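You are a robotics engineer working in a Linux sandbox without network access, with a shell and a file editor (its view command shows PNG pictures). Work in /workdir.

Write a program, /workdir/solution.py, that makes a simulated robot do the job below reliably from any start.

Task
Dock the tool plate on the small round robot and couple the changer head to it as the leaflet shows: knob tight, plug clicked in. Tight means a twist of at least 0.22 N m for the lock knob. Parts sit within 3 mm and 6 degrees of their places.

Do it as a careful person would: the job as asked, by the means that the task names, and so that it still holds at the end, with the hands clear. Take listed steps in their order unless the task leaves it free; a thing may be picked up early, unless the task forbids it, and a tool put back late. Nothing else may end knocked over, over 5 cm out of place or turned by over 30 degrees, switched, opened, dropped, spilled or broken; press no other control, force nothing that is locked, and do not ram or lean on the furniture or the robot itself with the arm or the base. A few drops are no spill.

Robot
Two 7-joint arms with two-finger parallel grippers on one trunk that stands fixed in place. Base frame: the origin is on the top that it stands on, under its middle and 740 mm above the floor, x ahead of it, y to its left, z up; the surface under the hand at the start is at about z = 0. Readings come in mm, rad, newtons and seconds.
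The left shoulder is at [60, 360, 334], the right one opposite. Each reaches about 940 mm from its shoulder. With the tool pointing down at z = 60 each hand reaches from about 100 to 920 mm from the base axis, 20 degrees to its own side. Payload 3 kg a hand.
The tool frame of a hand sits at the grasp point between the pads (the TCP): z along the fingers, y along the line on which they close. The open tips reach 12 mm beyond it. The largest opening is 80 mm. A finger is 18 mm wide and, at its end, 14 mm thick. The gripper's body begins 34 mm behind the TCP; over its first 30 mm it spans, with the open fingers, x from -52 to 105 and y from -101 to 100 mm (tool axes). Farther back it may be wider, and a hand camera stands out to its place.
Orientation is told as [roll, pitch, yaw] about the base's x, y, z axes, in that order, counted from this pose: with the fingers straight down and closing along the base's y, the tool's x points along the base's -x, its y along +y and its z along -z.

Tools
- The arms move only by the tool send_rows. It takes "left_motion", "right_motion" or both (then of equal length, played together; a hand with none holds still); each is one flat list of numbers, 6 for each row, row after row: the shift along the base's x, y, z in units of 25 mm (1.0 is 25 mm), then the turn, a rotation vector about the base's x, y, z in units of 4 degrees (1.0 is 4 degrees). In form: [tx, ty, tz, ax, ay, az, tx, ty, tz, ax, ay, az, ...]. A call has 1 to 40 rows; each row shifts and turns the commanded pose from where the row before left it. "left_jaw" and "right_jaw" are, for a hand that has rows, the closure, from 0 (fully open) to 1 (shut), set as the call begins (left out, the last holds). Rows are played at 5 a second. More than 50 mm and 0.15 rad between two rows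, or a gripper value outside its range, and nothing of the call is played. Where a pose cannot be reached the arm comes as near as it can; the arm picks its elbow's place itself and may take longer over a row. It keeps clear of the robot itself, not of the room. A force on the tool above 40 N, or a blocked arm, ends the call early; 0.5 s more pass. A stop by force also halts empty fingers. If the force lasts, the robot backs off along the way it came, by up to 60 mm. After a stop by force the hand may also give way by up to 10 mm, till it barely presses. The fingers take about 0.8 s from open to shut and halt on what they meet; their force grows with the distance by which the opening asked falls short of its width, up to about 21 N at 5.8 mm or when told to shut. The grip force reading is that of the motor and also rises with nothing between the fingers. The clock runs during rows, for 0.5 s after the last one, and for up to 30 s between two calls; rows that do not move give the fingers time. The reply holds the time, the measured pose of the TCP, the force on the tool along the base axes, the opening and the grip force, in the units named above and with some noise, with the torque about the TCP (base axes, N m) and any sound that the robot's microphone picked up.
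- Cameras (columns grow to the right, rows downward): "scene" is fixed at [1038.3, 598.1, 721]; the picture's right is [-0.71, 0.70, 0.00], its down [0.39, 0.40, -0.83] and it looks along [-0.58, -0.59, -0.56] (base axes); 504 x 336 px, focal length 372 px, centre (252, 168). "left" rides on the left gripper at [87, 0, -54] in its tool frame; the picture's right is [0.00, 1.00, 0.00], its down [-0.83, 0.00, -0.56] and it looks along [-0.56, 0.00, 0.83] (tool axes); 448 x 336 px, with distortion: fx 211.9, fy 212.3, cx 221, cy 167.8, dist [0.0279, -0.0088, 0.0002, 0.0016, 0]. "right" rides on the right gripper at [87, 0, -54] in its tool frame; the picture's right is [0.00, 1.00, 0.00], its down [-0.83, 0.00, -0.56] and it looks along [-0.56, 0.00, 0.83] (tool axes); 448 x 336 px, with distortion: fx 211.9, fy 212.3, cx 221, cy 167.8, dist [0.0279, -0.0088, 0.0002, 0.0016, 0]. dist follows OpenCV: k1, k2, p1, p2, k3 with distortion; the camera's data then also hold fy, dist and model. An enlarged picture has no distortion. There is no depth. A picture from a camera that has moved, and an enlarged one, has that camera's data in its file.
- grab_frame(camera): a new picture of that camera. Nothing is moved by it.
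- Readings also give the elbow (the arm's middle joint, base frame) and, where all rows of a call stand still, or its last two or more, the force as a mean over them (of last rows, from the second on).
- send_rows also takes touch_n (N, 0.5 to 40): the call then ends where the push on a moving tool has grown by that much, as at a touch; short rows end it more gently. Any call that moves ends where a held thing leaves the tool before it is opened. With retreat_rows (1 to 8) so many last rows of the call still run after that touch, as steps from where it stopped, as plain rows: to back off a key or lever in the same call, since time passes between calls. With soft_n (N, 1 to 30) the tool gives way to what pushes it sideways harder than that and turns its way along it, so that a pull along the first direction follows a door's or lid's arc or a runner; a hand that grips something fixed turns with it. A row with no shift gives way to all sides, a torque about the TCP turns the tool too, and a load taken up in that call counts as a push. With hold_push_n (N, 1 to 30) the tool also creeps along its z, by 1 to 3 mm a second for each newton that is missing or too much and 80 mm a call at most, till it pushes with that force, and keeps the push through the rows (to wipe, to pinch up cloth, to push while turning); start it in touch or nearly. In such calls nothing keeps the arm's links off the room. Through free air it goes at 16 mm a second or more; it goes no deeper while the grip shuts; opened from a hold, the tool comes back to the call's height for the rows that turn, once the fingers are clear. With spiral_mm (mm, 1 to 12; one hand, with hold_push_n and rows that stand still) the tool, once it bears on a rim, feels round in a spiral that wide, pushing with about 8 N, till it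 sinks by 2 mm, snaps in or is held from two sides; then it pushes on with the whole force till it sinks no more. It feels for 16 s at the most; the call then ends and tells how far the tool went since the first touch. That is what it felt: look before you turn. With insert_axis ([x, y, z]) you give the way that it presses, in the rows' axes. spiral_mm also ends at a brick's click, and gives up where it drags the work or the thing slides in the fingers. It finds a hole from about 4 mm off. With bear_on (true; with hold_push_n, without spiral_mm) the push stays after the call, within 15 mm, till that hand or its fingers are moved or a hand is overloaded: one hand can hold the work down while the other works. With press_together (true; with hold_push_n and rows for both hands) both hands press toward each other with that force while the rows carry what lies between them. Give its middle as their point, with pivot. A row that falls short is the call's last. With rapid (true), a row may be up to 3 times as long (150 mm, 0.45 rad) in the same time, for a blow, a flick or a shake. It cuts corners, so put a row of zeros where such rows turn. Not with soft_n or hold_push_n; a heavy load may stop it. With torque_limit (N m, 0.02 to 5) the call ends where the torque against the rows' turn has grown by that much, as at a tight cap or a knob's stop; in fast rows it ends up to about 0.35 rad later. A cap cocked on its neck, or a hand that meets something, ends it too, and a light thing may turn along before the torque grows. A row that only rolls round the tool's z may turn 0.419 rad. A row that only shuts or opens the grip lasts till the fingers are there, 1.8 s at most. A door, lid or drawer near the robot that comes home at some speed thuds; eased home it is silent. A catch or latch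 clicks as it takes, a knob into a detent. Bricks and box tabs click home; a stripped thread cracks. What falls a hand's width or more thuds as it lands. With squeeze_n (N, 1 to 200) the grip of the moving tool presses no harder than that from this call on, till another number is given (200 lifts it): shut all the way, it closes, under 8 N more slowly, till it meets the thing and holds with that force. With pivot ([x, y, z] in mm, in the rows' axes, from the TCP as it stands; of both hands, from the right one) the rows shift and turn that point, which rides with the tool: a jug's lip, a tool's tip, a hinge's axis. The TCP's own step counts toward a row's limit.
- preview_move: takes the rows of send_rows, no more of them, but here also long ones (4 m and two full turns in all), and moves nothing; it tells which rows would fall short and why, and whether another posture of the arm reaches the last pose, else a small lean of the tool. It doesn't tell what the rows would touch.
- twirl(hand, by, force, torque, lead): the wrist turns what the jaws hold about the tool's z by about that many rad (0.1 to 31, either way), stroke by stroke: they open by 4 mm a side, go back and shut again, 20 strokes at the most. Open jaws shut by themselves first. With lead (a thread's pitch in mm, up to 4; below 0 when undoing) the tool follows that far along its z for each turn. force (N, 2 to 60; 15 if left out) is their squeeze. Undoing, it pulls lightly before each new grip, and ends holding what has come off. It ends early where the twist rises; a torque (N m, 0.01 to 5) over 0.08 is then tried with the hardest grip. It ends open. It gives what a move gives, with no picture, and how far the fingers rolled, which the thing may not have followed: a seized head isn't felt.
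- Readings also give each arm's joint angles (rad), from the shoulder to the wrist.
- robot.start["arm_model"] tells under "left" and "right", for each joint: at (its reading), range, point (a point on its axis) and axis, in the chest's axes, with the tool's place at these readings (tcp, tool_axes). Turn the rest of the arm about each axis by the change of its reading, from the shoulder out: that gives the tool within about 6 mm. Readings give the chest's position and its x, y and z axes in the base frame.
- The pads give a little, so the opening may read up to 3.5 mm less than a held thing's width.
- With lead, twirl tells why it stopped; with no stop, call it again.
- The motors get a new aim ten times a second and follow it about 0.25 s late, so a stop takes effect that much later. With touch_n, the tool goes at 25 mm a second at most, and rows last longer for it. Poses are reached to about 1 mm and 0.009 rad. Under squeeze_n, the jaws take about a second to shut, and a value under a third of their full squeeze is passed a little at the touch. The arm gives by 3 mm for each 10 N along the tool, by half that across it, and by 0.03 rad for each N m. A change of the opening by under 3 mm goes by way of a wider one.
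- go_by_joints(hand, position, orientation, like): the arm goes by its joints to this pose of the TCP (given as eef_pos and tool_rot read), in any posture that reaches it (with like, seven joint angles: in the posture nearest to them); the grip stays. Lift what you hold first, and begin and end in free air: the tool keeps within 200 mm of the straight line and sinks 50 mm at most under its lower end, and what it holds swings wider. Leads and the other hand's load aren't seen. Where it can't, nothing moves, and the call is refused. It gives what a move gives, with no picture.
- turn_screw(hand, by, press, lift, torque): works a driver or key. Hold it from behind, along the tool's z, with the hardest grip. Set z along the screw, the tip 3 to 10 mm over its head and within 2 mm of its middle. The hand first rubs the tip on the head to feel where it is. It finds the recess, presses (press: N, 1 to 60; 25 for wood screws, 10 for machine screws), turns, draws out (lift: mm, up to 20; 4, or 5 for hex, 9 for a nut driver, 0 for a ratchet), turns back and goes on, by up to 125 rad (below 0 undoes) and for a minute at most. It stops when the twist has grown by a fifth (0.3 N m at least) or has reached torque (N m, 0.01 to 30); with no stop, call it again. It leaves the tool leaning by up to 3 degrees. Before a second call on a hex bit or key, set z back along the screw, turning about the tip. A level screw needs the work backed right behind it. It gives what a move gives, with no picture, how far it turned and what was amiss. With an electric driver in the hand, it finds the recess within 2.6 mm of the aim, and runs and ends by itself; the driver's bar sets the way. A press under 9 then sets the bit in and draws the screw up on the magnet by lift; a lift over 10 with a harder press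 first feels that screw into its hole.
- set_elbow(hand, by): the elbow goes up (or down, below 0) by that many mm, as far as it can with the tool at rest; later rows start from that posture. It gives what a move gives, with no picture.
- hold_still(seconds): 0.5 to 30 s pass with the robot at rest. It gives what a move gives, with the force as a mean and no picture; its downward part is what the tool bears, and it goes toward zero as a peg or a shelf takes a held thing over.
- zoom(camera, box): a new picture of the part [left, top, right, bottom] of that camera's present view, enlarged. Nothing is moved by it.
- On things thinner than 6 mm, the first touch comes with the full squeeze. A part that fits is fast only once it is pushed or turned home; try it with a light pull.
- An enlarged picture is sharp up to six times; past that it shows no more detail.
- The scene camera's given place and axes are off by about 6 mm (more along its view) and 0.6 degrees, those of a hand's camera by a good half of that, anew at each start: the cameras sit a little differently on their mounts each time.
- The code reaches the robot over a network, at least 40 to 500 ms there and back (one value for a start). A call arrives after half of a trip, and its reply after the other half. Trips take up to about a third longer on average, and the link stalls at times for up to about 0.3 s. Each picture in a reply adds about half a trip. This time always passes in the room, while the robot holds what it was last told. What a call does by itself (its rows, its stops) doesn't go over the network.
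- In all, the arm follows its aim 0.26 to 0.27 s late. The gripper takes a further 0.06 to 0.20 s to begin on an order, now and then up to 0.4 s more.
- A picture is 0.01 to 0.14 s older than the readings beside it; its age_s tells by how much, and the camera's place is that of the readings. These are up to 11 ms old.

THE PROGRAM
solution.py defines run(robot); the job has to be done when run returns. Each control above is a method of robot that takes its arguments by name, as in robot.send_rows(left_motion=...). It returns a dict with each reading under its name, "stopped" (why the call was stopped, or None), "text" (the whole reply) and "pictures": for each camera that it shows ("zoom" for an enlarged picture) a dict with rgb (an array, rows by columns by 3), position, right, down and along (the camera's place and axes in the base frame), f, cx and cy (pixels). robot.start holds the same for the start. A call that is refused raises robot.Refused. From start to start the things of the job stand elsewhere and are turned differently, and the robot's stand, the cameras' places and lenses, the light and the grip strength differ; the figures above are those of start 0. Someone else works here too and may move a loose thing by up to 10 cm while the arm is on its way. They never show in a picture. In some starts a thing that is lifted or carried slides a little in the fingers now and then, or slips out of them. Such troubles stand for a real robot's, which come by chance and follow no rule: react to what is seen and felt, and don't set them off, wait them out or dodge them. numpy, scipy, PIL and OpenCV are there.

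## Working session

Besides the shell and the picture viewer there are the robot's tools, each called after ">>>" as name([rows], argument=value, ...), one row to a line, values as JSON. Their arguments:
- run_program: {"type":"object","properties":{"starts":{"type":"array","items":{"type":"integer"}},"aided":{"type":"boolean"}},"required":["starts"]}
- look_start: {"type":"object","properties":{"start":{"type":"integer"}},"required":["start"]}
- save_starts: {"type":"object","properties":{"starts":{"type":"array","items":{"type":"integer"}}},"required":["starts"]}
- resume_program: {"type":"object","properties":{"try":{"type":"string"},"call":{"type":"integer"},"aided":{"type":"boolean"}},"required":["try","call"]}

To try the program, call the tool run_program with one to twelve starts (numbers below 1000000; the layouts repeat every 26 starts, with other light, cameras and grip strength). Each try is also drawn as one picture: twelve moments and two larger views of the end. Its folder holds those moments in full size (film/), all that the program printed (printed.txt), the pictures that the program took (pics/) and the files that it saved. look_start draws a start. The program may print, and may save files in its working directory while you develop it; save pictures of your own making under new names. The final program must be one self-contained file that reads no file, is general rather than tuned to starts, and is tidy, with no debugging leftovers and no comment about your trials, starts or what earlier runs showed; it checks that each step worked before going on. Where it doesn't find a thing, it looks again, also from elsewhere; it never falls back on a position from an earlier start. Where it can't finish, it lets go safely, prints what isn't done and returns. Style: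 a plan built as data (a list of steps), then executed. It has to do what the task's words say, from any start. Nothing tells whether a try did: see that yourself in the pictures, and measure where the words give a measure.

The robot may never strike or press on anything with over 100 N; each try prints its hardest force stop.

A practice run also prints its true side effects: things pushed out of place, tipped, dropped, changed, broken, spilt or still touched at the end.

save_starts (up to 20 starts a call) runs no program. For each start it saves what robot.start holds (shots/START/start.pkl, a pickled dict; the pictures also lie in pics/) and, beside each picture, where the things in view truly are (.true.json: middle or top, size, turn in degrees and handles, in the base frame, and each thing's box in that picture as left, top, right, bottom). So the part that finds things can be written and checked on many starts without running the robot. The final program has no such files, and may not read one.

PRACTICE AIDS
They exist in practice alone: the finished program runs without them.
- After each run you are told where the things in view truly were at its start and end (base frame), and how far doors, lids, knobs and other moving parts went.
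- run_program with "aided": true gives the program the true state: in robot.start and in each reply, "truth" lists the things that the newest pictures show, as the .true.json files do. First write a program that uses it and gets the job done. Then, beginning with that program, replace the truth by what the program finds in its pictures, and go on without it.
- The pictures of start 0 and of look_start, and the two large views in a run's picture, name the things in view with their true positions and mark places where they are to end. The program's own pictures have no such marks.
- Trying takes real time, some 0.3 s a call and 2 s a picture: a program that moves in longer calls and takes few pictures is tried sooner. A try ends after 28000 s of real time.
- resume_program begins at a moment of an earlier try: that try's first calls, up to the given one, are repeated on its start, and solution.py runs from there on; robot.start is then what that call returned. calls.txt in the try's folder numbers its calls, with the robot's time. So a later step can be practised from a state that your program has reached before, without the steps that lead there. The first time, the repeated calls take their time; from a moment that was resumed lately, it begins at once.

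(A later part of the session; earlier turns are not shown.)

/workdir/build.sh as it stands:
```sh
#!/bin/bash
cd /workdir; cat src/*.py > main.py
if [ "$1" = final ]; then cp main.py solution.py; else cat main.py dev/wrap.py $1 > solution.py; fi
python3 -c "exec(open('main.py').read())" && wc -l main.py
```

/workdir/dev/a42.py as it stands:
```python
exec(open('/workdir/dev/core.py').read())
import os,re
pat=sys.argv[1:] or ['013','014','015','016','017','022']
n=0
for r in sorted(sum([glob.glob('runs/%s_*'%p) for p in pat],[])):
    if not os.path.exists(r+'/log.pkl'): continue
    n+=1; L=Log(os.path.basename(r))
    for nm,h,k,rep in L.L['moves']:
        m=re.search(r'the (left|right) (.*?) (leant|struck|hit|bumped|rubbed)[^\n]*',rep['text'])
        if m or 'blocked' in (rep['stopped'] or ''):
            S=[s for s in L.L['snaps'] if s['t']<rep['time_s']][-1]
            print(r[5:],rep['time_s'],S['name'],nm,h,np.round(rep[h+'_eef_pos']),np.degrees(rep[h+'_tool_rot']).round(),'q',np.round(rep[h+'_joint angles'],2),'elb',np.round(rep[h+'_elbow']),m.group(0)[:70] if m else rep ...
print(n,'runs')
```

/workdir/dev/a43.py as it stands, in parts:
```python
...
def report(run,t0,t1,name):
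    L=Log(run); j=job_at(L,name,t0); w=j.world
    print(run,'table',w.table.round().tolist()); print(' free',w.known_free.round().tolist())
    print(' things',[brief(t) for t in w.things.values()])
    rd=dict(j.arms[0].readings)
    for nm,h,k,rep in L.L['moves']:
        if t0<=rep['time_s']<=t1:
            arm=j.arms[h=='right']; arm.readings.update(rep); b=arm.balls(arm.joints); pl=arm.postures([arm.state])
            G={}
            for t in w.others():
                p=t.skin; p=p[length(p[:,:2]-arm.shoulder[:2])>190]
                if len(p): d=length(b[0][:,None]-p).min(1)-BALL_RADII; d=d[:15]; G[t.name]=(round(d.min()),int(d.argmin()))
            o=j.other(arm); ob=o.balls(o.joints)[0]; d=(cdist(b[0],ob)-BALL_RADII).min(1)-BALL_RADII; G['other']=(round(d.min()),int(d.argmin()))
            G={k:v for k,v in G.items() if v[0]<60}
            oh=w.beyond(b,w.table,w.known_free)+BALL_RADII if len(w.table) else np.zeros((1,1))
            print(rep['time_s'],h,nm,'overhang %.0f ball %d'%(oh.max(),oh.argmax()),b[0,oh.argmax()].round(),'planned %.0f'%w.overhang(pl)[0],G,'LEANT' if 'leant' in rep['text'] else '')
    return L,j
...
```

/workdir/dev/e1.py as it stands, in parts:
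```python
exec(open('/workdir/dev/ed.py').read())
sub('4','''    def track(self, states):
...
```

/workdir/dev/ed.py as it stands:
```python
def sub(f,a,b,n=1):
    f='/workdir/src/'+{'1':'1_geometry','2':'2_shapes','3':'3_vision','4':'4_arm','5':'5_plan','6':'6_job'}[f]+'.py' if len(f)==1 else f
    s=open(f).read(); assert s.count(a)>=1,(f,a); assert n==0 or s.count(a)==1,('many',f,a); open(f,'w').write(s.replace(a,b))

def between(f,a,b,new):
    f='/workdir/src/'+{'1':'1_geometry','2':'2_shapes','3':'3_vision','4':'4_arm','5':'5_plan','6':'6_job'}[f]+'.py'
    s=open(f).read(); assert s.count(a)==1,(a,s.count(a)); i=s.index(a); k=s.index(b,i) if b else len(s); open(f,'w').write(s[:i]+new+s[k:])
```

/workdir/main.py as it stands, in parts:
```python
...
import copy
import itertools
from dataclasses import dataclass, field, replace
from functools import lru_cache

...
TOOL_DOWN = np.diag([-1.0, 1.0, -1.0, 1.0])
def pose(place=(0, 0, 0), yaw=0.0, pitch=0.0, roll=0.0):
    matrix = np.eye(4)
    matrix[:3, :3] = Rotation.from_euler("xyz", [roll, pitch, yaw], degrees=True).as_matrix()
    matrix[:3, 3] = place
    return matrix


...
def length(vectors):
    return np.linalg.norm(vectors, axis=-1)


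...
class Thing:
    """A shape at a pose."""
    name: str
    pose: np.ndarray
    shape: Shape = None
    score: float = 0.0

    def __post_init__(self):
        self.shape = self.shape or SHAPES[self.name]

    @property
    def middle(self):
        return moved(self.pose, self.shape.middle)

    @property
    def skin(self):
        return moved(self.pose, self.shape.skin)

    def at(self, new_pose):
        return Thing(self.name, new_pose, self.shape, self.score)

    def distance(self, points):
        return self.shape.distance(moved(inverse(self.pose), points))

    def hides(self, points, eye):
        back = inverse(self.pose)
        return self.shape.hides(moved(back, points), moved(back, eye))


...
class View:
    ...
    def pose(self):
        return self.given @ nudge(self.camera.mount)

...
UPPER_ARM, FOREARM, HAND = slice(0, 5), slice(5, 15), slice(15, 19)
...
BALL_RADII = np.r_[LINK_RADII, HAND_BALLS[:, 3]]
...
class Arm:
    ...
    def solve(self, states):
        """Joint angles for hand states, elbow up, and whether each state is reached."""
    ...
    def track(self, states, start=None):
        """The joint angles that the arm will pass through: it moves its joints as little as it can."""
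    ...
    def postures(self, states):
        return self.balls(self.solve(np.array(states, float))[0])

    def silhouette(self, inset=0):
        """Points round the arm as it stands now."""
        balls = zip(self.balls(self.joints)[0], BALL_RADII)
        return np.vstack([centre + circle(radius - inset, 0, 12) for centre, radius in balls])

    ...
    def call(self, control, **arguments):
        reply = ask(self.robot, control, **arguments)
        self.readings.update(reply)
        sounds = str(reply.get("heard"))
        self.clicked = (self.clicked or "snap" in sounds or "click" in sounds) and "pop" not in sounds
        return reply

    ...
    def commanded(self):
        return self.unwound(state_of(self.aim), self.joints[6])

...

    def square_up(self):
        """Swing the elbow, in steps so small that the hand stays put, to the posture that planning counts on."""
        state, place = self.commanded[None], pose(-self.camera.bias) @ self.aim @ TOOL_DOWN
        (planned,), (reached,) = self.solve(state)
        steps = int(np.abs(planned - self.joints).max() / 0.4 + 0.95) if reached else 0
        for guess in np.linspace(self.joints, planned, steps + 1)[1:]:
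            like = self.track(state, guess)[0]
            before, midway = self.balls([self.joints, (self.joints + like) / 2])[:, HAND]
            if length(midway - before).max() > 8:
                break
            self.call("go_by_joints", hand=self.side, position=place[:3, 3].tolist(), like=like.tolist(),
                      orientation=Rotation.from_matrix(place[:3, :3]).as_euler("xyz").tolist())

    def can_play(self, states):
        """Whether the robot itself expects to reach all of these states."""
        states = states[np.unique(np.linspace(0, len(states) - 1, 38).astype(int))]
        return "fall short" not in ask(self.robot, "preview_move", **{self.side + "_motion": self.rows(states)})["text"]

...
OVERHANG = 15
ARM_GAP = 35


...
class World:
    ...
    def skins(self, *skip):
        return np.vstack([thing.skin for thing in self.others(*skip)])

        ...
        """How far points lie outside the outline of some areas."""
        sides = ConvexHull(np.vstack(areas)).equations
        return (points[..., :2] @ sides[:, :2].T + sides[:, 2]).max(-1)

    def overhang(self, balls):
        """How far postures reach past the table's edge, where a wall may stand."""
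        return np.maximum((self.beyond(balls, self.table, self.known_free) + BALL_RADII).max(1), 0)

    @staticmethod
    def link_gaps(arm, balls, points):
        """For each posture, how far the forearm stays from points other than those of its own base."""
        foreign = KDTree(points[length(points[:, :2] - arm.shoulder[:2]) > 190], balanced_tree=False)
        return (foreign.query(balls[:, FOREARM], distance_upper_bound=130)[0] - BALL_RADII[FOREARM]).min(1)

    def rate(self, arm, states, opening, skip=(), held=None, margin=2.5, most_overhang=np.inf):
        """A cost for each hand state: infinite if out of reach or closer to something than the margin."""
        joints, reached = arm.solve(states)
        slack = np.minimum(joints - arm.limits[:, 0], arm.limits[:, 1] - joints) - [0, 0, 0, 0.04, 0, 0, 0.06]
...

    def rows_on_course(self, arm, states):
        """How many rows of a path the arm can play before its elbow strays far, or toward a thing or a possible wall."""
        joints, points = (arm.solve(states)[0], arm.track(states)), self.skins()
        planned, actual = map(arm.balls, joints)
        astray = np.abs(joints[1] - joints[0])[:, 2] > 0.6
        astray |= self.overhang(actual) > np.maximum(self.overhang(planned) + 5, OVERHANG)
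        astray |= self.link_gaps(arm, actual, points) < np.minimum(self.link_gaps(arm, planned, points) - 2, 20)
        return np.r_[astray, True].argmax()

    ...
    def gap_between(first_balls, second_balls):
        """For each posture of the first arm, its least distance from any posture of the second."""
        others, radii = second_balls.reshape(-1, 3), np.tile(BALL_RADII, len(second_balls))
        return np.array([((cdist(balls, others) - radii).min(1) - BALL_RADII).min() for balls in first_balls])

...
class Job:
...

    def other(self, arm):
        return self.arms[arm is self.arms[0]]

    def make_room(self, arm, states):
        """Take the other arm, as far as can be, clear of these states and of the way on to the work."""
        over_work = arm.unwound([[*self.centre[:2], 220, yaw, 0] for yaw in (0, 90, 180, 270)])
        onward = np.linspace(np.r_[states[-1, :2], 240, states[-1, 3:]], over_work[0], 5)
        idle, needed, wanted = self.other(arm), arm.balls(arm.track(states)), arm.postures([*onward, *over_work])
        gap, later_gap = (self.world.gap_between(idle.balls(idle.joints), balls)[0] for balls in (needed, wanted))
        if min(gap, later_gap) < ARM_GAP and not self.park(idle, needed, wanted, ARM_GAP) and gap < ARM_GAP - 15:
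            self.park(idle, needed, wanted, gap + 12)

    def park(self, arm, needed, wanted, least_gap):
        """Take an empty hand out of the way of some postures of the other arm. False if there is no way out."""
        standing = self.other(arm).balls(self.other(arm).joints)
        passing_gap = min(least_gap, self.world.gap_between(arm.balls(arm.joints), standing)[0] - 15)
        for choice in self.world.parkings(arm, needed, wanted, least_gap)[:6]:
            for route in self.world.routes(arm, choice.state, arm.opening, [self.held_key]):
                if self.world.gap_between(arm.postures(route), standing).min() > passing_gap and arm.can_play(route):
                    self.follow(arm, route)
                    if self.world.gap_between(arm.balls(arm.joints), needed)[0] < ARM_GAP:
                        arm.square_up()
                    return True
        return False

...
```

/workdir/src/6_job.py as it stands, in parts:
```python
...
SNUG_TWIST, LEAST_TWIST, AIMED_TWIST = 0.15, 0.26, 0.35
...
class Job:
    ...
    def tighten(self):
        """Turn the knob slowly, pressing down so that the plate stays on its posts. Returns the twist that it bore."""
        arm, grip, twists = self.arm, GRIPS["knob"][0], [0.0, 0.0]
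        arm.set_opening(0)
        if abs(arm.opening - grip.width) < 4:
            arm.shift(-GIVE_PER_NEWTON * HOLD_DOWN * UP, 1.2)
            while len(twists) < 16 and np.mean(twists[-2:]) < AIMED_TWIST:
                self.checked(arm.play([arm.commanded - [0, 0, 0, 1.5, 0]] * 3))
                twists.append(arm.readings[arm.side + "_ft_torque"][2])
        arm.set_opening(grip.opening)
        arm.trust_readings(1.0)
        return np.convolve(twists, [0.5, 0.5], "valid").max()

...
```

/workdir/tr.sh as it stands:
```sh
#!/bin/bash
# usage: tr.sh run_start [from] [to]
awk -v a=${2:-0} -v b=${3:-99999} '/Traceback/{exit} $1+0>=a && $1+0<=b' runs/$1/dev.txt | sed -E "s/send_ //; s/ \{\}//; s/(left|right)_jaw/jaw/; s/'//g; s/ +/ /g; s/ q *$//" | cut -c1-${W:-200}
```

```bash
cd /workdir && cat > dev/e2.py <<'E'
exec(open('/workdir/dev/ed.py').read())
between('5','    def rows_on_course(self, arm, states):','    @staticmethod\n    def eased','''    def other(self, arm):
        return self.arms[arm is self.arms[0]]

    def rows_on_course(self, arm, states):
        """How many rows of a path the arm can play before its elbow strays far, or toward something."""
        planned, actual, points = arm.solve(states)[0], arm.track(states), self.skins()

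        def clearances(joints):
            balls = arm.balls(joints)
            return np.c_[self.link_gaps(arm, balls, points), self.gap_between(balls, self.other(arm).posture) - 10,
                         OVERHANG + LINK_GAP - self.overhang(balls)]

        astray = (clearances(actual) < np.minimum(clearances(planned) - 3, LINK_GAP)).any(1)
        return np.r_[astray | (np.abs(actual - planned)[:, 2] > 0.6), True].argmax()

''')
sub('5','ARM_GAP = 35\n','LINK_GAP = 20\nARM_GAP = 35\n')
sub('4','''    def silhouette(self, inset=0):
        """Points round the arm as it stands now."""
        balls = zip(self.balls(self.joints)[0], BALL_RADII)
''','''    @property
    def posture(self):
        return self.balls(self.joints)

    def silhouette(self, inset=0):
        """Points round the arm as it stands now."""
        balls = zip(self.posture[0], BALL_RADII)
''')
between('4','    def square_up(self):','    def can_play','''    def square_up(self):
        """Swing the elbow, in steps so small that the hand stays put, to the posture that planning counts on."""
        state, place = self.commanded[None], pose(-self.camera.bias) @ self.aim @ TOOL_DOWN
        orientation = Rotation.from_matrix(place[:3, :3]).as_euler("xyz").tolist()
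        (planned,), (reached,) = self.solve(state)
        steps = int(np.abs(planned - self.joints).max() / 0.4 + 0.95) if reached else 0
        with suppress(Trouble):
            for guess in np.linspace(self.joints, planned, steps + 1)[1:]:
                like = self.track(state, guess)[0]
                if length(self.balls((self.joints + like) / 2) - self.posture)[0, HAND].max() > 8:
                    break
                self.call("go_by_joints", hand=self.side, position=place[:3, 3].tolist(), orientation=orientation,
                          like=like.tolist())

''')
sub('1','import itertools\n','import itertools\nfrom contextlib import suppress\n')
sub('6','''    def other(self, arm):
        return self.arms[arm is self.arms[0]]

''','')
sub('6','self.other(','self.world.other(',0)
sub('6','''        idle, needed, wanted = self.world.other(arm), arm.balls(arm.track(states)), arm.postures([*onward, *over_work])
        gap, later_gap = (self.world.gap_between(idle.balls(idle.joints), balls)[0] for balls in (needed, wanted))
''','''        idle, needed, wanted = self.world.other(arm), arm.postures(states), arm.postures([*onward, *over_work])
        gap, later_gap = (self.world.gap_between(idle.posture, balls)[0] for balls in (needed, wanted))
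''')
sub('6','''        standing = self.world.other(arm).balls(self.world.other(arm).joints)
        passing_gap = min(least_gap, self.world.gap_between(arm.balls(arm.joints), standing)[0] - 15)
''','''        standing = self.world.other(arm).posture
        passing_gap = min(least_gap, self.world.gap_between(arm.posture, standing)[0] - 15)
''')
sub('6','self.world.gap_between(arm.balls(arm.joints), needed)[0] < ARM_GAP','self.world.gap_between(arm.posture, needed)[0] < ARM_GAP')
sub('6','''        other = self.world.other(self.arm)
        if "round robot" in self.things and not self.park(self.arm, *[other.balls(other.joints)] * 2, ARM_GAP):
''','''        standing = self.world.other(self.arm).posture
        if "round robot" in self.things and not self.park(self.arm, standing, standing, ARM_GAP):
''')
E
python3 dev/e2.py && ./build.sh && grep -n "balls(.*joints)" src/*.py; sed -i 's/j\.other(/j.world.other(/' dev/a43.py; python3 -m pyflakes main.py 2>&1 | head
```

```text
2062 main.py
src/4_arm.py:105:    def balls(self, joints):
src/4_arm.py:124:        return self.balls(self.joints)
src/5_plan.py:140:        balls, tools, hand = arm.balls(joints), tool_poses(states), hand_shape(round(opening))
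src/5_plan.py:344:            balls = arm.balls(joints)
python3.13: No module named pyflakes
```

```bash
cd /workdir && python3 - <<'E'
exec(open('/workdir/dev/ed.py').read())
sub('5','self.gap_between(balls, self.other(arm).posture) - 10,','self.gap_between(balls, self.other(arm).posture),')
sub('6','''            while len(twists) < 16 and np.mean(twists[-2:]) < AIMED_TWIST:
''','''            while len(twists) < 16 and max(twists) - 0.1 < np.mean(twists[-2:]) < AIMED_TWIST:
''')
E
./build.sh; cat runs/01[2-7]_*/printed.txt runs/022_*/printed.txt | grep -v -E "done|^cpu|tightened" | sed -E 's/[0-9.-]+ (mm|N m)/N \1/g' | cut -c1-110 | sort | uniq -c | sort -rn | head -70
```

```text
2062 main.py
     26 pin 1: the pin 1 is out of reach
     20 knob: the knob is out of reach
     17 plug: the plug is out of reach
     12 plate: the plate has left the fingers
     12 head: the head stops N mm short
     11 plug: the plug did not click in
     11 head: the head has left the fingers
     10 pin 2: no place to set the pin 2 down
      9 knob: the knob is not to be seen
      8 pin 2: the pin 2 is not where it was
      8 pin 1: stopped in row 1 (left hand): the force on the tool changed by as much as was asked; the commanded pose
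      7 orange post: the orange post is not where it was
      6 plate: the plate is out of reach
      5 knob: the knob is not where it was
      4 plate: the plate has to be gripped anew
      4 pin 1: the pin 1 stops N mm short
      4 pin 1: the pin 1 is not where it was
      4 orange post: the orange post has left the fingers
      4 knob: the knob has to be gripped anew
      3 survey: the round robot's rings are not to be seen
      3 plug: the plug has left the fingers
      3 plate: the plate is not where it was
      3 pin 1: the pin 1 has left the fingers
      3 orange post: the orange post stops N mm short
      3 knob: no place to set the knob down
      3 head: the head is not where it was
      3 blue post: the blue post has left the fingers
      2 survey: too few pictures show the rings
      2 pin 2: the pin 2 has to be gripped anew
      2 pin 1: the pin 1 has to be gripped anew
      2 pin 1: stopped in row 1 (left hand): the held thing left the tool; the commanded pose is now the measured one
      2 head: the head has to be gripped anew
      1 survey: stopped in row 2 (right hand): the arm was blocked; the commanded pose is now the measured one
      1 real 931 s cpu 184 s from 17:35:00
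      1 real 897 s cpu 211 s from 18:27:51
      1 real 854 s cpu 99 s from 21:04:55
      1 real 739 s cpu 111 s from 17:35:04
      1 real 693 s cpu 89 s from 17:34:40
      1 real 569 s cpu 78 s from 17:35:22
      1 real 561 s cpu 101 s from 17:34:38
      1 real 385 s cpu 61 s from 21:04:49
      1 real 2607 s cpu 1739 s from 18:28:39
      1 real 2490 s cpu 600 s from 22:01:45
      1 real 1862 s cpu 192 s from 18:28:37
      1 real 1765 s cpu 195 s from 21:04:24
      1 real 1721 s cpu 120 s from 21:05:14
      1 real 1562 s cpu 647 s from 19:19:50
      1 real 1480 s cpu 124 s from 21:04:24
      1 real 1474 s cpu 118 s from 21:04:49
      1 real 1442 s cpu 105 s from 21:05:14
      1 real 1441 s cpu 125 s from 21:04:24
      1 real 1427 s cpu 110 s from 21:04:25
      1 real 1392 s cpu 115 s from 21:05:12
      1 real 1381 s cpu 135 s from 18:28:38
      1 real 1375 s cpu 158 s from 18:28:16
      1 real 1366 s cpu 101 s from 21:05:14
      1 real 1354 s cpu 96 s from 21:04:58
      1 real 1345 s cpu 116 s from 19:20:14
      1 real 1335 s cpu 124 s from 22:01:45
      1 real 1326 s cpu 133 s from 18:27:54
      1 real 1299 s cpu 120 s from 22:02:15
      1 real 1297 s cpu 112 s from 19:19:52
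      1 real 1296 s cpu 123 s from 22:02:16
      1 real 1293 s cpu 163 s from 19:19:52
      1 real 1291 s cpu 128 s from 18:27:53
      1 real 1282 s cpu 116 s from 19:19:51
      1 real 1282 s cpu 101 s from 18:28:15
      1 real 1274 s cpu 130 s from 18:28:37
      1 real 1270 s cpu 119 s from 22:01:46
      1 real 1264 s cpu 110 s from 22:02:26
```

>>> run_program(starts=[33,81,91,104,105,108,109,112,113,114,119,122], aided=true)

```text
start 33: the program ran to its end; ended at 803 s after 378 calls; force stops 0; side effects: none; picture: runs/024_start33/film.png
truly, at the start (base frame, mm): blue rest post middle [177.0, -196.0, 25.0], turned -54.0 degrees; orange rest post middle [406.0, 68.0, 25.0], turned 109.0 degrees; oval tool plate middle [269.0, -376.0, 27.0], turned 34.0 degrees; guide pin middle [45.0, -129.0, 18.0], turned 151.0 degrees; guide pin middle [76.0, 211.0, 18.0], turned -97.0 degrees; changer head middle [571.0, -189.0, 13.0], turned -152.0 degrees; lock knob middle [23.0, 197.0, 9.0], turned -23.0 degrees; code plug middle [99.0, -100.0, 22.0], turned 56.0 degrees; leaflet middle [476.0, 225.0, 133.0], turned -52.0 degrees; small round robot middle [339.0, -85.0, 50.0], turned -45.0 degrees
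truly, at the end (base frame, mm): blue rest post middle [313.0, -58.0, 113.0], turned -167.0 degrees; oval tool plate middle [340.0, -85.0, 151.0], turned -45.0 degrees; changer head middle [338.0, -84.0, 153.0], turned -45.0 degrees; lock knob middle [340.0, -85.0, 175.0], turned 175.0 degrees; code plug middle [385.0, -130.0, 178.0], turned -18.0 degrees; leaflet middle [476.0, 225.0, 133.0], turned -52.0 degrees; small round robot middle [339.0, -85.0, 50.0], turned -45.0 degrees; peg holder middle [134.0, 92.0, 9.0], turned -45.0 degrees
blue post: done
orange post: done
plate: done
pin 1: done
pin 2: done
head: done
knob: tightened with 0.35 N m
knob: done
plug: done
The job is done.
cpu 207 s 285 MB

start 81: the program ran to its end; ended at 689 s after 314 calls; force stops 0; side effects: none; picture: runs/024_start81/film.png
truly, at the start (base frame, mm): blue rest post middle [689.0, 96.0, 25.0], turned -78.0 degrees; orange rest post middle [754.0, -186.0, 25.0], turned -28.0 degrees; oval tool plate middle [507.0, 152.0, 27.0], turned -153.0 degrees; guide pin middle [757.0, -137.0, 18.0], turned -165.0 degrees; guide pin middle [776.0, 49.0, 18.0], turned -31.0 degrees; changer head middle [269.0, -46.0, 13.0], turned 54.0 degrees; lock knob middle [672.0, -208.0, 9.0], turned 147.0 degrees; code plug middle [620.0, 123.0, 22.0], turned -131.0 degrees; small round robot middle [500.0, -80.0, 50.0], turned -180.0 degrees; leaflet middle [741.0, -386.0, 133.0], turned -173.0 degrees; peg holder middle [770.0, -60.0, 9.0], turned -180.0 degrees
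truly, at the end (base frame, mm): blue rest post middle [538.0, -80.0, 113.0], turned 31.0 degrees; orange rest post middle [462.0, -80.0, 113.0], turned 121.0 degrees; oval tool plate middle [500.0, -80.0, 151.0], turned 179.0 degrees; guide pin middle [480.0, -95.0, 146.0], turned 164.0 degrees; guide pin middle [520.0, -95.0, 146.0], turned 73.0 degrees; changer head middle [502.0, -80.0, 153.0], turned 179.0 degrees; lock knob middle [500.0, -80.0, 175.0], turned 72.0 degrees; code plug middle [436.0, -79.0, 178.0], turned -117.0 degrees; small round robot middle [500.0, -80.0, 50.0], turned 180.0 degrees; leaflet middle [741.0, -386.0, 133.0], turned -173.0 degrees
blue post: done
orange post: done
plate: done
pin 1: done
pin 2: done
head: done
knob: the knob bore 0.14 N m, and its top is 0.0 mm above its place
knob: the knob bore 0.21 N m, and its top is 0.4 mm above its place
knob: tightened with 0.35 N m
knob: done
plug: done
The job is done.
cpu 110 s 276 MB

start 91: the program ran to its end; ended at 701 s after 297 calls; force stops 0; side effects: none; picture: runs/024_start91/film.png
truly, at the start (base frame, mm): blue rest post middle [556.0, -14.0, 25.0], turned 0.0 degrees; orange rest post middle [578.0, 32.0, 25.0], turned 127.0 degrees; oval tool plate middle [160.0, 141.0, 27.0], turned 113.0 degrees; guide pin middle [498.0, 140.0, 18.0], turned -92.0 degrees; guide pin middle [594.0, -136.0, 18.0], turned 52.0 degrees; changer head middle [157.0, -105.0, 13.0], turned -119.0 degrees; lock knob middle [577.0, 166.0, 9.0], turned 1.0 degrees; code plug middle [787.0, 86.0, 22.0], turned 109.0 degrees; leaflet middle [676.0, -363.0, 133.0], turned 173.0 degrees; small round robot middle [400.0, -80.0, 50.0], turned -180.0 degrees; peg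 holder middle [670.0, -60.0, 9.0], turned -180.0 degrees
truly, at the end (base frame, mm): blue rest post middle [438.0, -80.0, 113.0], turned 41.0 degrees; orange rest post middle [362.0, -80.0, 113.0], turned 144.0 degrees; oval tool plate middle [400.0, -80.0, 151.0], turned -180.0 degrees; guide pin middle [419.0, -95.0, 146.0], turned -48.0 degrees; guide pin middle [379.0, -95.0, 146.0], turned 75.0 degrees; changer head middle [401.0, -80.0, 153.0], turned -180.0 degrees; lock knob middle [400.0, -80.0, 175.0], turned 63.0 degrees; code plug middle [335.0, -80.0, 178.0], turned -161.0 degrees; small round robot middle [400.0, -80.0, 50.0], turned 180.0 degrees; peg holder middle [670.0, -60.0, 9.0], turned -180.0 degrees; leaflet middle [676.0, -363.0, 133.0], turned 173.0 degrees
blue post: done
orange post: done
plate: done
pin 1: done
pin 2: done
head: done
knob: tightened with 0.36 N m
knob: done
plug: done
The job is done.
cpu 129 s 273 MB

start 104: the program ran to its end; ended at 635 s after 278 calls; force stops 0; side effects: none; picture: runs/024_start104/film.png
truly, at the start (base frame, mm): blue rest post middle [593.0, -148.0, 25.0], turned 31.0 degrees; orange rest post middle [674.0, 76.0, 25.0], turned -37.0 degrees; oval tool plate middle [169.0, 127.0, 27.0], turned 38.0 degrees; guide pin middle [820.0, -92.0, 18.0], turned -58.0 degrees; guide pin middle [481.0, -268.0, 18.0], turned 168.0 degrees; changer head middle [157.0, -74.0, 13.0], turned -146.0 degrees; lock knob middle [576.0, 35.0, 9.0], turned -46.0 degrees; code plug middle [620.0, 140.0, 22.0], turned -117.0 degrees; leaflet middle [736.0, -381.0, 133.0], turned -172.0 degrees; small round robot middle [400.0, -80.0, 50.0], turned -180.0 degrees; peg holder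 middle [670.0, -60.0, 9.0], turned -180.0 degrees
truly, at the end (base frame, mm): blue rest post middle [438.0, -80.0, 113.0], turned -178.0 degrees; orange rest post middle [362.0, -80.0, 113.0], turned -37.0 degrees; oval tool plate middle [400.0, -80.0, 151.0], turned 179.0 degrees; guide pin middle [420.0, -95.0, 146.0], turned -103.0 degrees; guide pin middle [380.0, -94.0, 146.0], turned 137.0 degrees; changer head middle [403.0, -80.0, 153.0], turned 179.0 degrees; lock knob middle [400.0, -80.0, 175.0], turned -43.0 degrees; code plug middle [337.0, -79.0, 178.0], turned -117.0 degrees; leaflet middle [736.0, -381.0, 133.0], turned -172.0 degrees; small round robot middle [400.0, -80.0, 50.0], turned 180.0 degrees; peg holder middle [670.0, -60.0, 9.0], turned -180.0 degrees
blue post: done
orange post: done
plate: done
pin 1: done
pin 2: done
head: done
knob: tightened with 0.35 N m
knob: done
plug: done
The job is done.
cpu 120 s 273 MB

start 105: the program ran to its end; ended at 734 s after 324 calls; force stops 0; side effects: none; picture: runs/024_start105/film.png
truly, at the start (base frame, mm): blue rest post middle [644.0, -184.0, 25.0], turned -22.0 degrees; orange rest post middle [423.0, 132.0, 25.0], turned -151.0 degrees; oval tool plate middle [304.0, 142.0, 27.0], turned 1.0 degrees; guide pin middle [566.0, -172.0, 18.0], turned 156.0 degrees; guide pin middle [723.0, -195.0, 18.0], turned -159.0 degrees; changer head middle [173.0, -98.0, 13.0], turned 96.0 degrees; lock knob middle [584.0, 135.0, 9.0], turned -164.0 degrees; code plug middle [722.0, -145.0, 22.0], turned 74.0 degrees; leaflet middle [580.0, -390.0, 133.0], turned 176.0 degrees; small round robot middle [400.0, -80.0, 50.0], turned -180.0 degrees; peg holder middle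 [670.0, -60.0, 9.0], turned -180.0 degrees
truly, at the end (base frame, mm): blue rest post middle [438.0, -80.0, 113.0], turned 79.0 degrees; oval tool plate middle [400.0, -80.0, 151.0], turned -179.0 degrees; guide pin middle [420.0, -94.0, 146.0], turned 116.0 degrees; guide pin middle [380.0, -95.0, 146.0], turned 161.0 degrees; changer head middle [402.0, -80.0, 153.0], turned -179.0 degrees; lock knob middle [400.0, -80.0, 175.0], turned 78.0 degrees; code plug middle [336.0, -81.0, 178.0], turned 74.0 degrees; small round robot middle [400.0, -80.0, 50.0], turned 180.0 degrees; leaflet middle [580.0, -390.0, 133.0], turned 176.0 degrees; peg holder middle [670.0, -60.0, 9.0], turned -180.0 degrees
blue post: done
orange post: done
plate: done
pin 1: done
pin 2: done
head: done
knob: the knob bore 0.11 N m, and its top is 0.4 mm above its place
knob: the knob bore 0.12 N m, and its top is 0.3 mm above its place
knob: the knob bore 0.15 N m, and its top is 0.4 mm above its place
knob: tightened with 0.35 N m
knob: done
plug: done
The job is done.
cpu 149 s 275 MB

start 108: the program ran to its end; ended at 722 s after 318 calls; force stops 0; side effects: none; picture: runs/024_start108/film.png
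truly, at the start (base frame, mm): blue rest post middle [499.0, -17.0, 25.0], turned -69.0 degrees; orange rest post middle [173.0, -120.0, 25.0], turned 177.0 degrees; oval tool plate middle [320.0, -400.0, 27.0], turned -75.0 degrees; guide pin middle [490.0, 146.0, 18.0], turned 177.0 degrees; changer head middle [489.0, -487.0, 13.0], turned -37.0 degrees; lock knob middle [150.0, -192.0, 9.0], turned 64.0 degrees; code plug middle [440.0, 59.0, 22.0], turned 35.0 degrees; leaflet middle [669.0, -50.0, 133.0], turned -103.0 degrees; small round robot middle [380.0, -200.0, 50.0], turned -90.0 degrees; peg holder middle [360.0, 70.0, 9.0], turned -90.0 degrees
truly, at the end (base frame, mm): blue rest post middle [380.0, -162.0, 113.0], turned -24.0 degrees; oval tool plate middle [380.0, -200.0, 151.0], turned -90.0 degrees; guide pin middle [395.0, -220.0, 146.0], turned -152.0 degrees; changer head middle [380.0, -197.0, 153.0], turned -90.0 degrees; lock knob middle [380.0, -200.0, 175.0], turned 81.0 degrees; code plug middle [380.0, -263.0, 178.0], turned 109.0 degrees; peg holder middle [360.0, 70.0, 9.0], turned -90.0 degrees; leaflet middle [669.0, -50.0, 133.0], turned -103.0 degrees; small round robot middle [380.0, -200.0, 50.0], turned -90.0 degrees
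blue post: done
orange post: done
plate: done
pin 1: done
pin 2: done
head: the head is not where it was
head: done
knob: tightened with 0.36 N m
knob: done
plug: done
The job is done.
cpu 129 s 274 MB

start 109: the program ran to its end; ended at 692 s after 317 calls; force stops 0; side effects: none; picture: runs/024_start109/film.png
truly, at the start (base frame, mm): blue rest post middle [480.0, 115.0, 25.0], turned -114.0 degrees; orange rest post middle [819.0, -84.0, 25.0], turned 143.0 degrees; oval tool plate middle [272.0, 153.0, 27.0], turned 113.0 degrees; guide pin middle [572.0, -221.0, 18.0], turned -150.0 degrees; guide pin middle [527.0, 216.0, 18.0], turned 31.0 degrees; changer head middle [116.0, -112.0, 13.0], turned -97.0 degrees; lock knob middle [425.0, 141.0, 9.0], turned -116.0 degrees; code plug middle [682.0, -143.0, 22.0], turned -178.0 degrees; small round robot middle [400.0, -80.0, 50.0], turned -180.0 degrees; peg holder middle [670.0, -60.0, 9.0], turned -180.0 degrees; leaflet middle [579.0, -347.0, 133.0], turned -179.0 degrees
truly, at the end (base frame, mm): blue rest post middle [438.0, -80.0, 113.0], turned -124.0 degrees; orange rest post middle [362.0, -80.0, 113.0], turned -69.0 degrees; oval tool plate middle [399.0, -80.0, 151.0], turned 180.0 degrees; guide pin middle [379.0, -95.0, 146.0], turned -13.0 degrees; guide pin middle [419.0, -95.0, 146.0], turned 59.0 degrees; changer head middle [401.0, -80.0, 153.0], turned -180.0 degrees; lock knob middle [399.0, -80.0, 175.0], turned -84.0 degrees; code plug middle [334.0, -80.0, 178.0], turned -177.0 degrees; small round robot middle [400.0, -80.0, 50.0], turned 180.0 degrees; leaflet middle [579.0, -347.0, 133.0], turned -179.0 degrees; peg holder middle [670.0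, -60.0, 9.0], turned -180.0 degrees
blue post: done
orange post: done
plate: done
pin 1: done
pin 2: done
head: done
knob: the knob bore 0.14 N m, and its top is 0.3 mm above its place
knob: tightened with 0.35 N m
knob: done
plug: done
The job is done.
cpu 130 s 272 MB

start 112: the program ran to its end; ended at 768 s after 336 calls; force stops 0; side effects: none; picture: runs/024_start112/film.png
truly, at the start (base frame, mm): blue rest post middle [703.0, 49.0, 25.0], turned -175.0 degrees; orange rest post middle [652.0, 63.0, 25.0], turned -6.0 degrees; oval tool plate middle [155.0, -8.0, 27.0], turned -80.0 degrees; guide pin middle [607.0, 159.0, 18.0], turned 51.0 degrees; guide pin middle [585.0, -160.0, 18.0], turned -63.0 degrees; changer head middle [241.0, 162.0, 13.0], turned -32.0 degrees; lock knob middle [808.0, -144.0, 9.0], turned -52.0 degrees; code plug middle [515.0, 92.0, 22.0], turned 132.0 degrees; leaflet middle [645.0, -350.0, 133.0], turned 178.0 degrees; peg holder middle [670.0, -60.0, 9.0], turned -180.0 degrees; small round robot middle [400.0, -80.0, 50.0], turned -180.0 degrees
truly, at the end (base frame, mm): blue rest post middle [438.0, -80.0, 113.0], turned -55.0 degrees; orange rest post middle [362.0, -80.0, 113.0], turned -21.0 degrees; oval tool plate middle [400.0, -80.0, 151.0], turned 180.0 degrees; guide pin middle [419.0, -94.0, 146.0], turned 17.0 degrees; guide pin middle [380.0, -95.0, 146.0], turned 12.0 degrees; changer head middle [401.0, -79.0, 153.0], turned 180.0 degrees; lock knob middle [400.0, -80.0, 175.0], turned 100.0 degrees; code plug middle [335.0, -79.0, 178.0], turned 131.0 degrees; leaflet middle [645.0, -350.0, 133.0], turned 178.0 degrees; small round robot middle [400.0, -80.0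, 50.0], turned 180.0 degrees; peg holder middle [670.0, -60.0, 9.0], turned -180.0 degrees
blue post: done
orange post: done
plate: done
pin 1: the pin 1 has left the fingers
pin 1: the pin 1 is not where it was
pin 1: done
pin 2: done
head: done
knob: tightened with 0.35 N m
knob: done
plug: done
The job is done.
cpu 172 s 274 MB

start 113: the program ran to its end; ended at 678 s after 291 calls; force stops 0; side effects: none; picture: runs/024_start113/film.png
truly, at the start (base frame, mm): blue rest post middle [523.0, 64.0, 25.0], turned 165.0 degrees; orange rest post middle [163.0, 193.0, 25.0], turned -150.0 degrees; oval tool plate middle [285.0, -369.0, 27.0], turned -168.0 degrees; guide pin middle [455.0, 58.0, 18.0], turned -93.0 degrees; changer head middle [478.0, -333.0, 13.0], turned 23.0 degrees; lock knob middle [133.0, -187.0, 9.0], turned -165.0 degrees; code plug middle [168.0, -8.0, 22.0], turned -176.0 degrees; leaflet middle [661.0, 45.0, 133.0], turned -88.0 degrees; small round robot middle [380.0, -100.0, 50.0], turned -90.0 degrees; peg holder middle [360.0, 170.0, 9.0], turned -90.0 degrees
truly, at the end (base frame, mm): blue rest post middle [380.0, -62.0, 113.0], turned 56.0 degrees; orange rest post middle [381.0, -138.0, 113.0], turned -56.0 degrees; oval tool plate middle [380.0, -100.0, 151.0], turned -89.0 degrees; guide pin middle [396.0, -120.0, 146.0], turned 178.0 degrees; changer head middle [380.0, -98.0, 153.0], turned -89.0 degrees; lock knob middle [380.0, -100.0, 175.0], turned -177.0 degrees; code plug middle [382.0, -164.0, 178.0], turned -115.0 degrees; small round robot middle [380.0, -100.0, 50.0], turned -90.0 degrees; leaflet middle [661.0, 45.0, 133.0], turned -88.0 degrees; peg holder middle [360.0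, 170.0, 9.0], turned -90.0 degrees
blue post: done
orange post: done
plate: done
pin 1: done
pin 2: done
head: done
knob: tightened with 0.35 N m
knob: done
plug: done
The job is done.
cpu 137 s 283 MB

start 114: the program ran to its end; ended at 1153 s after 418 calls; force stops 0; side effects: none; picture: runs/024_start114/film.png
truly, at the start (base frame, mm): blue rest post middle [809.0, -159.0, 25.0], turned -92.0 degrees; orange rest post middle [757.0, -24.0, 25.0], turned 29.0 degrees; oval tool plate middle [345.0, 42.0, 27.0], turned -42.0 degrees; guide pin middle [910.0, -147.0, 18.0], turned -159.0 degrees; guide pin middle [642.0, 110.0, 18.0], turned 24.0 degrees; changer head middle [486.0, -262.0, 13.0], turned -3.0 degrees; lock knob middle [704.0, 124.0, 9.0], turned 133.0 degrees; code plug middle [818.0, 109.0, 22.0], turned -126.0 degrees; small round robot middle [600.0, -80.0, 50.0], turned -180.0 degrees; leaflet middle [843.0, -348.0, 133.0], turned 174.0 degrees; peg holder middle [870.0, -60.0, 9.0], turned -180.0 degrees
truly, at the end (base frame, mm): blue rest post middle [638.0, -80.0, 113.0], turned 35.0 degrees; orange rest post middle [562.0, -80.0, 113.0], turned -57.0 degrees; oval tool plate middle [600.0, -80.0, 151.0], turned 179.0 degrees; guide pin middle [620.0, -95.0, 146.0], turned 123.0 degrees; guide pin middle [580.0, -94.0, 146.0], turned -9.0 degrees; changer head middle [602.0, -80.0, 153.0], turned 179.0 degrees; lock knob middle [600.0, -80.0, 175.0], turned 163.0 degrees; code plug middle [818.0, 109.0, 22.0], turned -126.0 degrees; small round robot middle [600.0, -80.0, 50.0], turned 180.0 degrees
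blue post: done
orange post: the orange post is not where it was
orange post: done
plate: done
pin 1: done
pin 2: done
head: done
knob: the knob bore 0.13 N m, and its top is 0.2 mm above its place
knob: the knob bore 0.13 N m, and its top is 0.3 mm above its place
knob: the knob bore 0.14 N m, and its top is 0.4 mm above its place
knob: the knob bore 0.15 N m, and its top is 0.3 mm above its place
knob: the knob bore 0.12 N m, and its top is 0.7 mm above its place
knob: the knob bore 0.11 N m, and its top is 0.3 mm above its place
knob: the knob bore 0.12 N m, and its top is 0.4 mm above its place
knob: the knob bore 0.14 N m, and its top is 0.5 mm above its place
knob: the knob bore 0.11 N m, and its top is 0.3 mm above its place
knob: the knob bore 0.14 N m, and its top is 0.4 mm above its place
knob: the knob bore 0.17 N m, and its top is 0.2 mm above its place
knob: the knob bore 0.15 N m, and its top is 0.4 mm above its place
Not done: knob, plug
cpu 217 s 274 MB

start 119: the program ran to its end; ended at 705 s after 330 calls; force stops 0; side effects: none; picture: runs/024_start119/film.png
truly, at the start (base frame, mm): blue rest post middle [749.0, 60.0, 25.0], turned 116.0 degrees; orange rest post middle [713.0, -142.0, 25.0], turned -151.0 degrees; oval tool plate middle [261.0, 131.0, 27.0], turned -3.0 degrees; guide pin middle [589.0, -149.0, 18.0], turned -121.0 degrees; guide pin middle [570.0, 34.0, 18.0], turned 120.0 degrees; changer head middle [113.0, -143.0, 13.0], turned 101.0 degrees; lock knob middle [593.0, 133.0, 9.0], turned 143.0 degrees; code plug middle [388.0, 157.0, 22.0], turned -146.0 degrees; small round robot middle [400.0, -80.0, 50.0], turned -180.0 degrees; leaflet middle [576.0, -334.0, 133.0], turned 177.0 degrees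; peg holder middle [670.0, -60.0, 9.0], turned -180.0 degrees
truly, at the end (base frame, mm): blue rest post middle [438.0, -80.0, 113.0], turned -146.0 degrees; orange rest post middle [362.0, -80.0, 113.0], turned -147.0 degrees; oval tool plate middle [400.0, -80.0, 151.0], turned 179.0 degrees; guide pin middle [380.0, -94.0, 146.0], turned 171.0 degrees; guide pin middle [420.0, -96.0, 146.0], turned 11.0 degrees; changer head middle [402.0, -80.0, 153.0], turned 179.0 degrees; lock knob middle [400.0, -80.0, 175.0], turned 24.0 degrees; code plug middle [336.0, -79.0, 178.0], turned -116.0 degrees; small round robot middle [400.0, -80.0, 50.0], turned 180.0 degrees; leaflet middle [576.0, -334.0, 133.0], turned 177.0 degrees; peg holder middle [670.0, -60.0, 9.0], turned -180.0 degrees
blue post: done
orange post: done
plate: done
pin 1: done
pin 2: done
head: the head is not where it was
head: the arm fell short of its goal
head: done
knob: the knob bore 0.14 N m, and its top is 0.3 mm above its place
knob: tightened with 0.35 N m
knob: done
plug: done
The job is done.
cpu 130 s 274 MB

start 122: the program ran to its end; ended at 1115 s after 430 calls; force stops 0; side effects: none; picture: runs/024_start122/film.png
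truly, at the start (base frame, mm): blue rest post middle [484.0, -12.0, 25.0], turned 79.0 degrees; orange rest post middle [477.0, 57.0, 25.0], turned -31.0 degrees; oval tool plate middle [297.0, -418.0, 27.0], turned 95.0 degrees; guide pin middle [447.0, 19.0, 18.0], turned 46.0 degrees; guide pin middle [258.0, -22.0, 18.0], turned 18.0 degrees; changer head middle [558.0, -415.0, 13.0], turned 88.0 degrees; lock knob middle [184.0, -26.0, 9.0], turned -102.0 degrees; code plug middle [239.0, 52.0, 22.0], turned 166.0 degrees; small round robot middle [380.0, -200.0, 50.0], turned -90.0 degrees; leaflet middle [626.0, -67.0, 133.0], turned -92.0 degrees; peg holder middle [360.0, 70.0, 9.0], turned -90.0 degrees
truly, at the end (base frame, mm): blue rest post middle [381.0, -162.0, 113.0], turned -33.0 degrees; orange rest post middle [380.0, -238.0, 113.0], turned -147.0 degrees; oval tool plate middle [380.0, -200.0, 151.0], turned -91.0 degrees; guide pin middle [395.0, -220.0, 146.0], turned 103.0 degrees; guide pin middle [395.0, -180.0, 146.0], turned -13.0 degrees; changer head middle [380.0, -197.0, 153.0], turned -91.0 degrees; lock knob middle [380.0, -200.0, 175.0], turned -56.0 degrees; code plug middle [239.0, 52.0, 22.0], turned 166.0 degrees; peg holder middle [360.0, 70.0, 9.0], turned -90.0 degrees; leaflet middle [626.0, -67.0, 133.0], turned -92.0 degrees; small round robot middle [380.0, -200.0, 50.0], turned -90.0 degrees
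blue post: done
orange post: done
plate: done
pin 1: done
pin 2: done
head: the head is not where it was
head: done
knob: the knob bore 0.14 N m, and its top is 0.4 mm above its place
knob: the knob bore 0.16 N m, and its top is 0.1 mm above its place
knob: the knob bore 0.12 N m, and its top is 0.3 mm above its place
knob: the knob bore 0.13 N m, and its top is 0.3 mm above its place
knob: the knob bore 0.13 N m, and its top is 0.3 mm above its place
knob: the knob bore 0.12 N m, and its top is 0.4 mm above its place
knob: the knob bore 0.10 N m, and its top is 0.3 mm above its place
knob: the knob bore 0.14 N m, and its top is 0.5 mm above its place
knob: the knob bore 0.15 N m, and its top is 0.3 mm above its place
knob: the knob bore 0.14 N m, and its top is 0.3 mm above its place
knob: the knob bore 0.15 N m, and its top is 0.2 mm above its place
knob: the knob bore 0.15 N m, and its top is 0.5 mm above its place
Not done: knob, plug
cpu 207 s 284 MB
```

```bash
cd /workdir && for r in 024_start114 024_start105 024_start91 022_start91 022_start88; do echo $r; grep -E "tighten|tz " runs/$r/dev.txt | sed -E 's/.*tz ([-0-9.]+) .*/\1/; s/.* tighten.*/|/' | tr '\n' ' ' | cut -c1-330; echo; done; W=200 ./tr.sh 024_start114 | grep -m1 -B14 -A9 " tighten"
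```

```text
024_start114
| 0.02 0.03 0.26 -0.03 | -0.01 -0.02 0.26 -0.02 | 0.0 0.05 0.28 0.0 | 0.03 0.02 0.31 0.01 | -0.01 -0.01 0.24 -0.03 | -0.01 0.02 0.22 0.0 | 0.03 0.03 0.25 0.02 | 0.02 0.0 0.29 -0.02 | -0.02 0.0 0.22 -0.02 | 0.03 0.02 0.27 -0.03 | 0.02 0.01 0.33 0.01 | -0.02 0.04 0.3 -0.04 

024_start105
| 0.0 0.0 0.22 0.0 | 0.05 0.03 0.23 -0.01 | 0.02 -0.03 0.3 -0.01 | 0.03 0.0 0.1 0.3 0.35 0.3 0.31 0.33 0.37 -0.02 

024_start91
| -0.01 0.01 0.19 0.28 0.3 0.31 0.31 0.3 0.32 0.4 -0.01 

022_start91
| 0.0 -0.01 0.13 0.25 0.25 0.3 0.31 0.34 0.36 0.0 

022_start88
| 0.01 0.01 0.24 0.28 0.25 0.24 0.32 0.32 0.31 0.3 0.38 0.35 0.0 

 466.2 adjust head 
 466.2 => adjust head@[600.8, -79.6, 140.0] y179.7 t0.0 s0.74 cpu 0.1
 466.2 l 1 {touch_n: 5} [601.6, -78.2, 197.8] [0.0, -0.1, -89.8] F [-0.1, -0.7, -0.6] w 35.4
 469.8 l 1 [601.3, -78.1, 196.2] [0.0, -0.1, -89.8] F [0.1, -0.5, 0.1] w 35.4
 470.8 => line_up cpu 5.1
 470.8 lower knob 4
 470.8 l 6 {touch_n: 4} [600.6, -78.0, 187.9] [0.1, -0.1, -89.8] F [0.1, -1.4, 0.6] w 35.4 q TOUCH 
 472.9 => lower foot 172.9 seat 166.0 cpu 0.0
 472.9 twirl l 0 {hand: left, by: 25, lead: 1.25, torque: 0.15} [599.6, -80.3, 183.1] [-0.1, 0.3, 109.4] F [-0.6, 0.0, 0.0] w 54.6 q [0.1, 0.8, 0.7, 1.6, -0.6, 1.0, -3.4] [fingers rolled: 18.5, stroke
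 541.3 l 5 [600.8, -78.5, 183.3] [0.1, 0.2, 134.3] F [0.3, 0.5, -0.4] w 54.6
 543.1 twirl l 0 {hand: left, by: 25, lead: 1.25, torque: 0.15} [599.2, -79.3, 179.7] [-0.4, -0.2, 103.1] F [-0.4, 0.7, 0.3] w 54.5 q [0.1, 0.8, 0.8, 1.6, -0.6, 1.1, -3.5] [fingers rolled: 16.232, str
 610.3 l 5 [600.2, -78.7, 183.6] [0.1, 0.1, 132.0] F [0.1, 0.6, -0.1] w 54.5
 612.1 twirl l 0 {hand: left, by: 25, lead: 1.25, torque: 0.15} [600.1, -80.0, 182.2] [0.1, 0.4, 177.4] F [0.3, -0.3, 0.8] w 54.1 q [0.2, 0.7, 0.6, 1.6, -0.4, 1.0, -2.3] the twist at the wrist rose to
 640.6 l 1 [600.7, -78.1, 183.4] [0.3, 0.0, 177.3] F [0.1, -0.8, 0.1] w 54.1
 641.6 tighten
 641.6 l 3 {jaw: 1.0} [600.8, -78.5, 183.6] [-0.1, -0.2, 177.5] F [0.0, 0.0, 0.8] tz 0.02 43.5 w 34.4
 643.5 l 3 [600.8, -78.9, 183.6] [-0.2, -0.2, 177.5] F [-1.4, 0.7, 4.4] tz 0.03 43.2 w 34.4
 644.9 l 3 [601.0, -78.9, 183.7] [-0.1, -0.1, 176.5] F [-1.5, 0.5, 5.4] tz 0.26 43.2 w 34.4
 646.4 l 3 {jaw: 0.31} [600.9, -78.9, 180.7] [-0.1, -0.1, 176.2] F [-0.2, -0.3, -0.2] tz -0.03 0.1 w 55.4
 648.4 feel_top knob@[600.8, -79.6, 166.0] y179.7 t0.0 s0.68
 648.4 l 4 [601.1, -78.2, 214.8] [0.4, 0.0, 176.2] F [-1.2, 0.5, 0.2] w 55.4
 650.0 l 3 {jaw: 0.99} [601.0, -78.4, 214.4] [-0.1, -0.1, 176.2] F [0.3, 0.6, 0.1] w 0.0
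 651.4 l 17 {touch_n: 3} [601.2, -77.9, 196.2] [-0.1, -0.1, 176.2] F [-0.4, 0.0, 1.3] w 0.0 q [0.2, 0.7, 0.6, 1.6, -0.4, 1.0, -2.3] TOUCH 
 655.2 l 3 [601.2, -77.6, 250.3] [0.4, 0.0, 176.2] F [0.1, -0.5, -0.4] w 0.0
```

```bash
cd /workdir && python3 dev/a42.py 024; python3 dev/a44.py 024; for r in runs/024_*; do echo -n "$(basename $r):$(grep -c go_by $r/dev.txt) "; done; echo; W=220 ./tr.sh 024_start119 | grep -m1 -B14 -A3 "fell short"
```

```text
12 runs
024_start104 least 26 most 8 
024_start105 least 51 most 5 
024_start108 least 41 most 25 34 survey r g99/99 oh25/4
024_start109 least 15 most 29 24 park l g99/99 oh29/21; 304 look_again r g18/11 oh0/0
024_start112 least 36 most 13 
024_start113 least 49 most 2 
024_start114 least 4 most 3 308 look_again r g5/5round robot oh0/0
024_start119 least 1 most 10 364 park l g8/9mast oh0/0; 365 look_again l g8/8mast oh0/0; 380 park l g11/11mast oh0/0
024_start122 least 56 most 0 
024_start33 least 8 most 16 479 park r g8/7mast oh0/0; 480 look_again r g8/7mast oh0/0
024_start81 least 23 most 5 
024_start91 least 35 most 14 
024_start104:7 024_start105:5 024_start108:17 024_start109:11 024_start112:8 024_start113:16 024_start114:11 024_start119:12 024_start122:10 024_start33:19 024_start81:2 024_start91:7 
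 368.6 look_again head
 368.6 pic 46 left
 368.6 => look_again head@[54.6, -156.5, -0.0] y89.2 t0.0 s0.85 cpu 0.3
 368.6 l 1 [53.7, -155.1, 17.7] [0.2, 4.8, -90.9] F [-0.6, -0.4, -0.1] w 73.6
 369.8 l 1 [53.2, -156.6, 16.8] [0.0, 5.3, -90.5] F [0.1, -0.1, -0.4] w 73.6
 370.6 l 1 [54.4, -156.2, 16.7] [-0.5, 5.1, -91.0] F [0.1, 0.1, -1.2] w 73.6
 371.4 l 3 {jaw: 1.0} [54.7, -155.8, 16.6] [-0.1, 4.8, -90.9] F [-0.1, -0.2, -1.3] w 53.9
 373.1 l 3 [56.4, -156.0, 72.3] [-0.1, 4.9, -91.0] F [0.3, 0.0, -3.3] w 53.9
 374.2 => fetch cpu 8.8
 374.2 approach 60
 374.2 park right 35
 374.2 park right -39.53352188745323
 374.2 r 11 [630.5, -260.4, 464.5] [0.3, -0.4, 99.9] F [0.4, -0.1, -1.0] w 0.0 q [0.4, 0.1, -0.3, 1.7, 0.0, 1.4, -1.6] 
 378.8 l 19 [55.0, -157.3, 90.7] [-0.1, 4.9, -90.9] F [-0.7, -0.1, -4.3] w 53.9 q [1.2, 0.4, 0.4, 2.3, -0.3, 0.6, 0.2] [left hand out of reach, approached as far as the arm can: row 1 (row 1: the arm would meet the other
 379.9 TROUBLE approach the arm fell short of its goal
 379.9 TROUBLE line_up the arm fell short of its goal
 379.9 TROUBLE set_in the arm fell short of its goal
 379.9 recover
```

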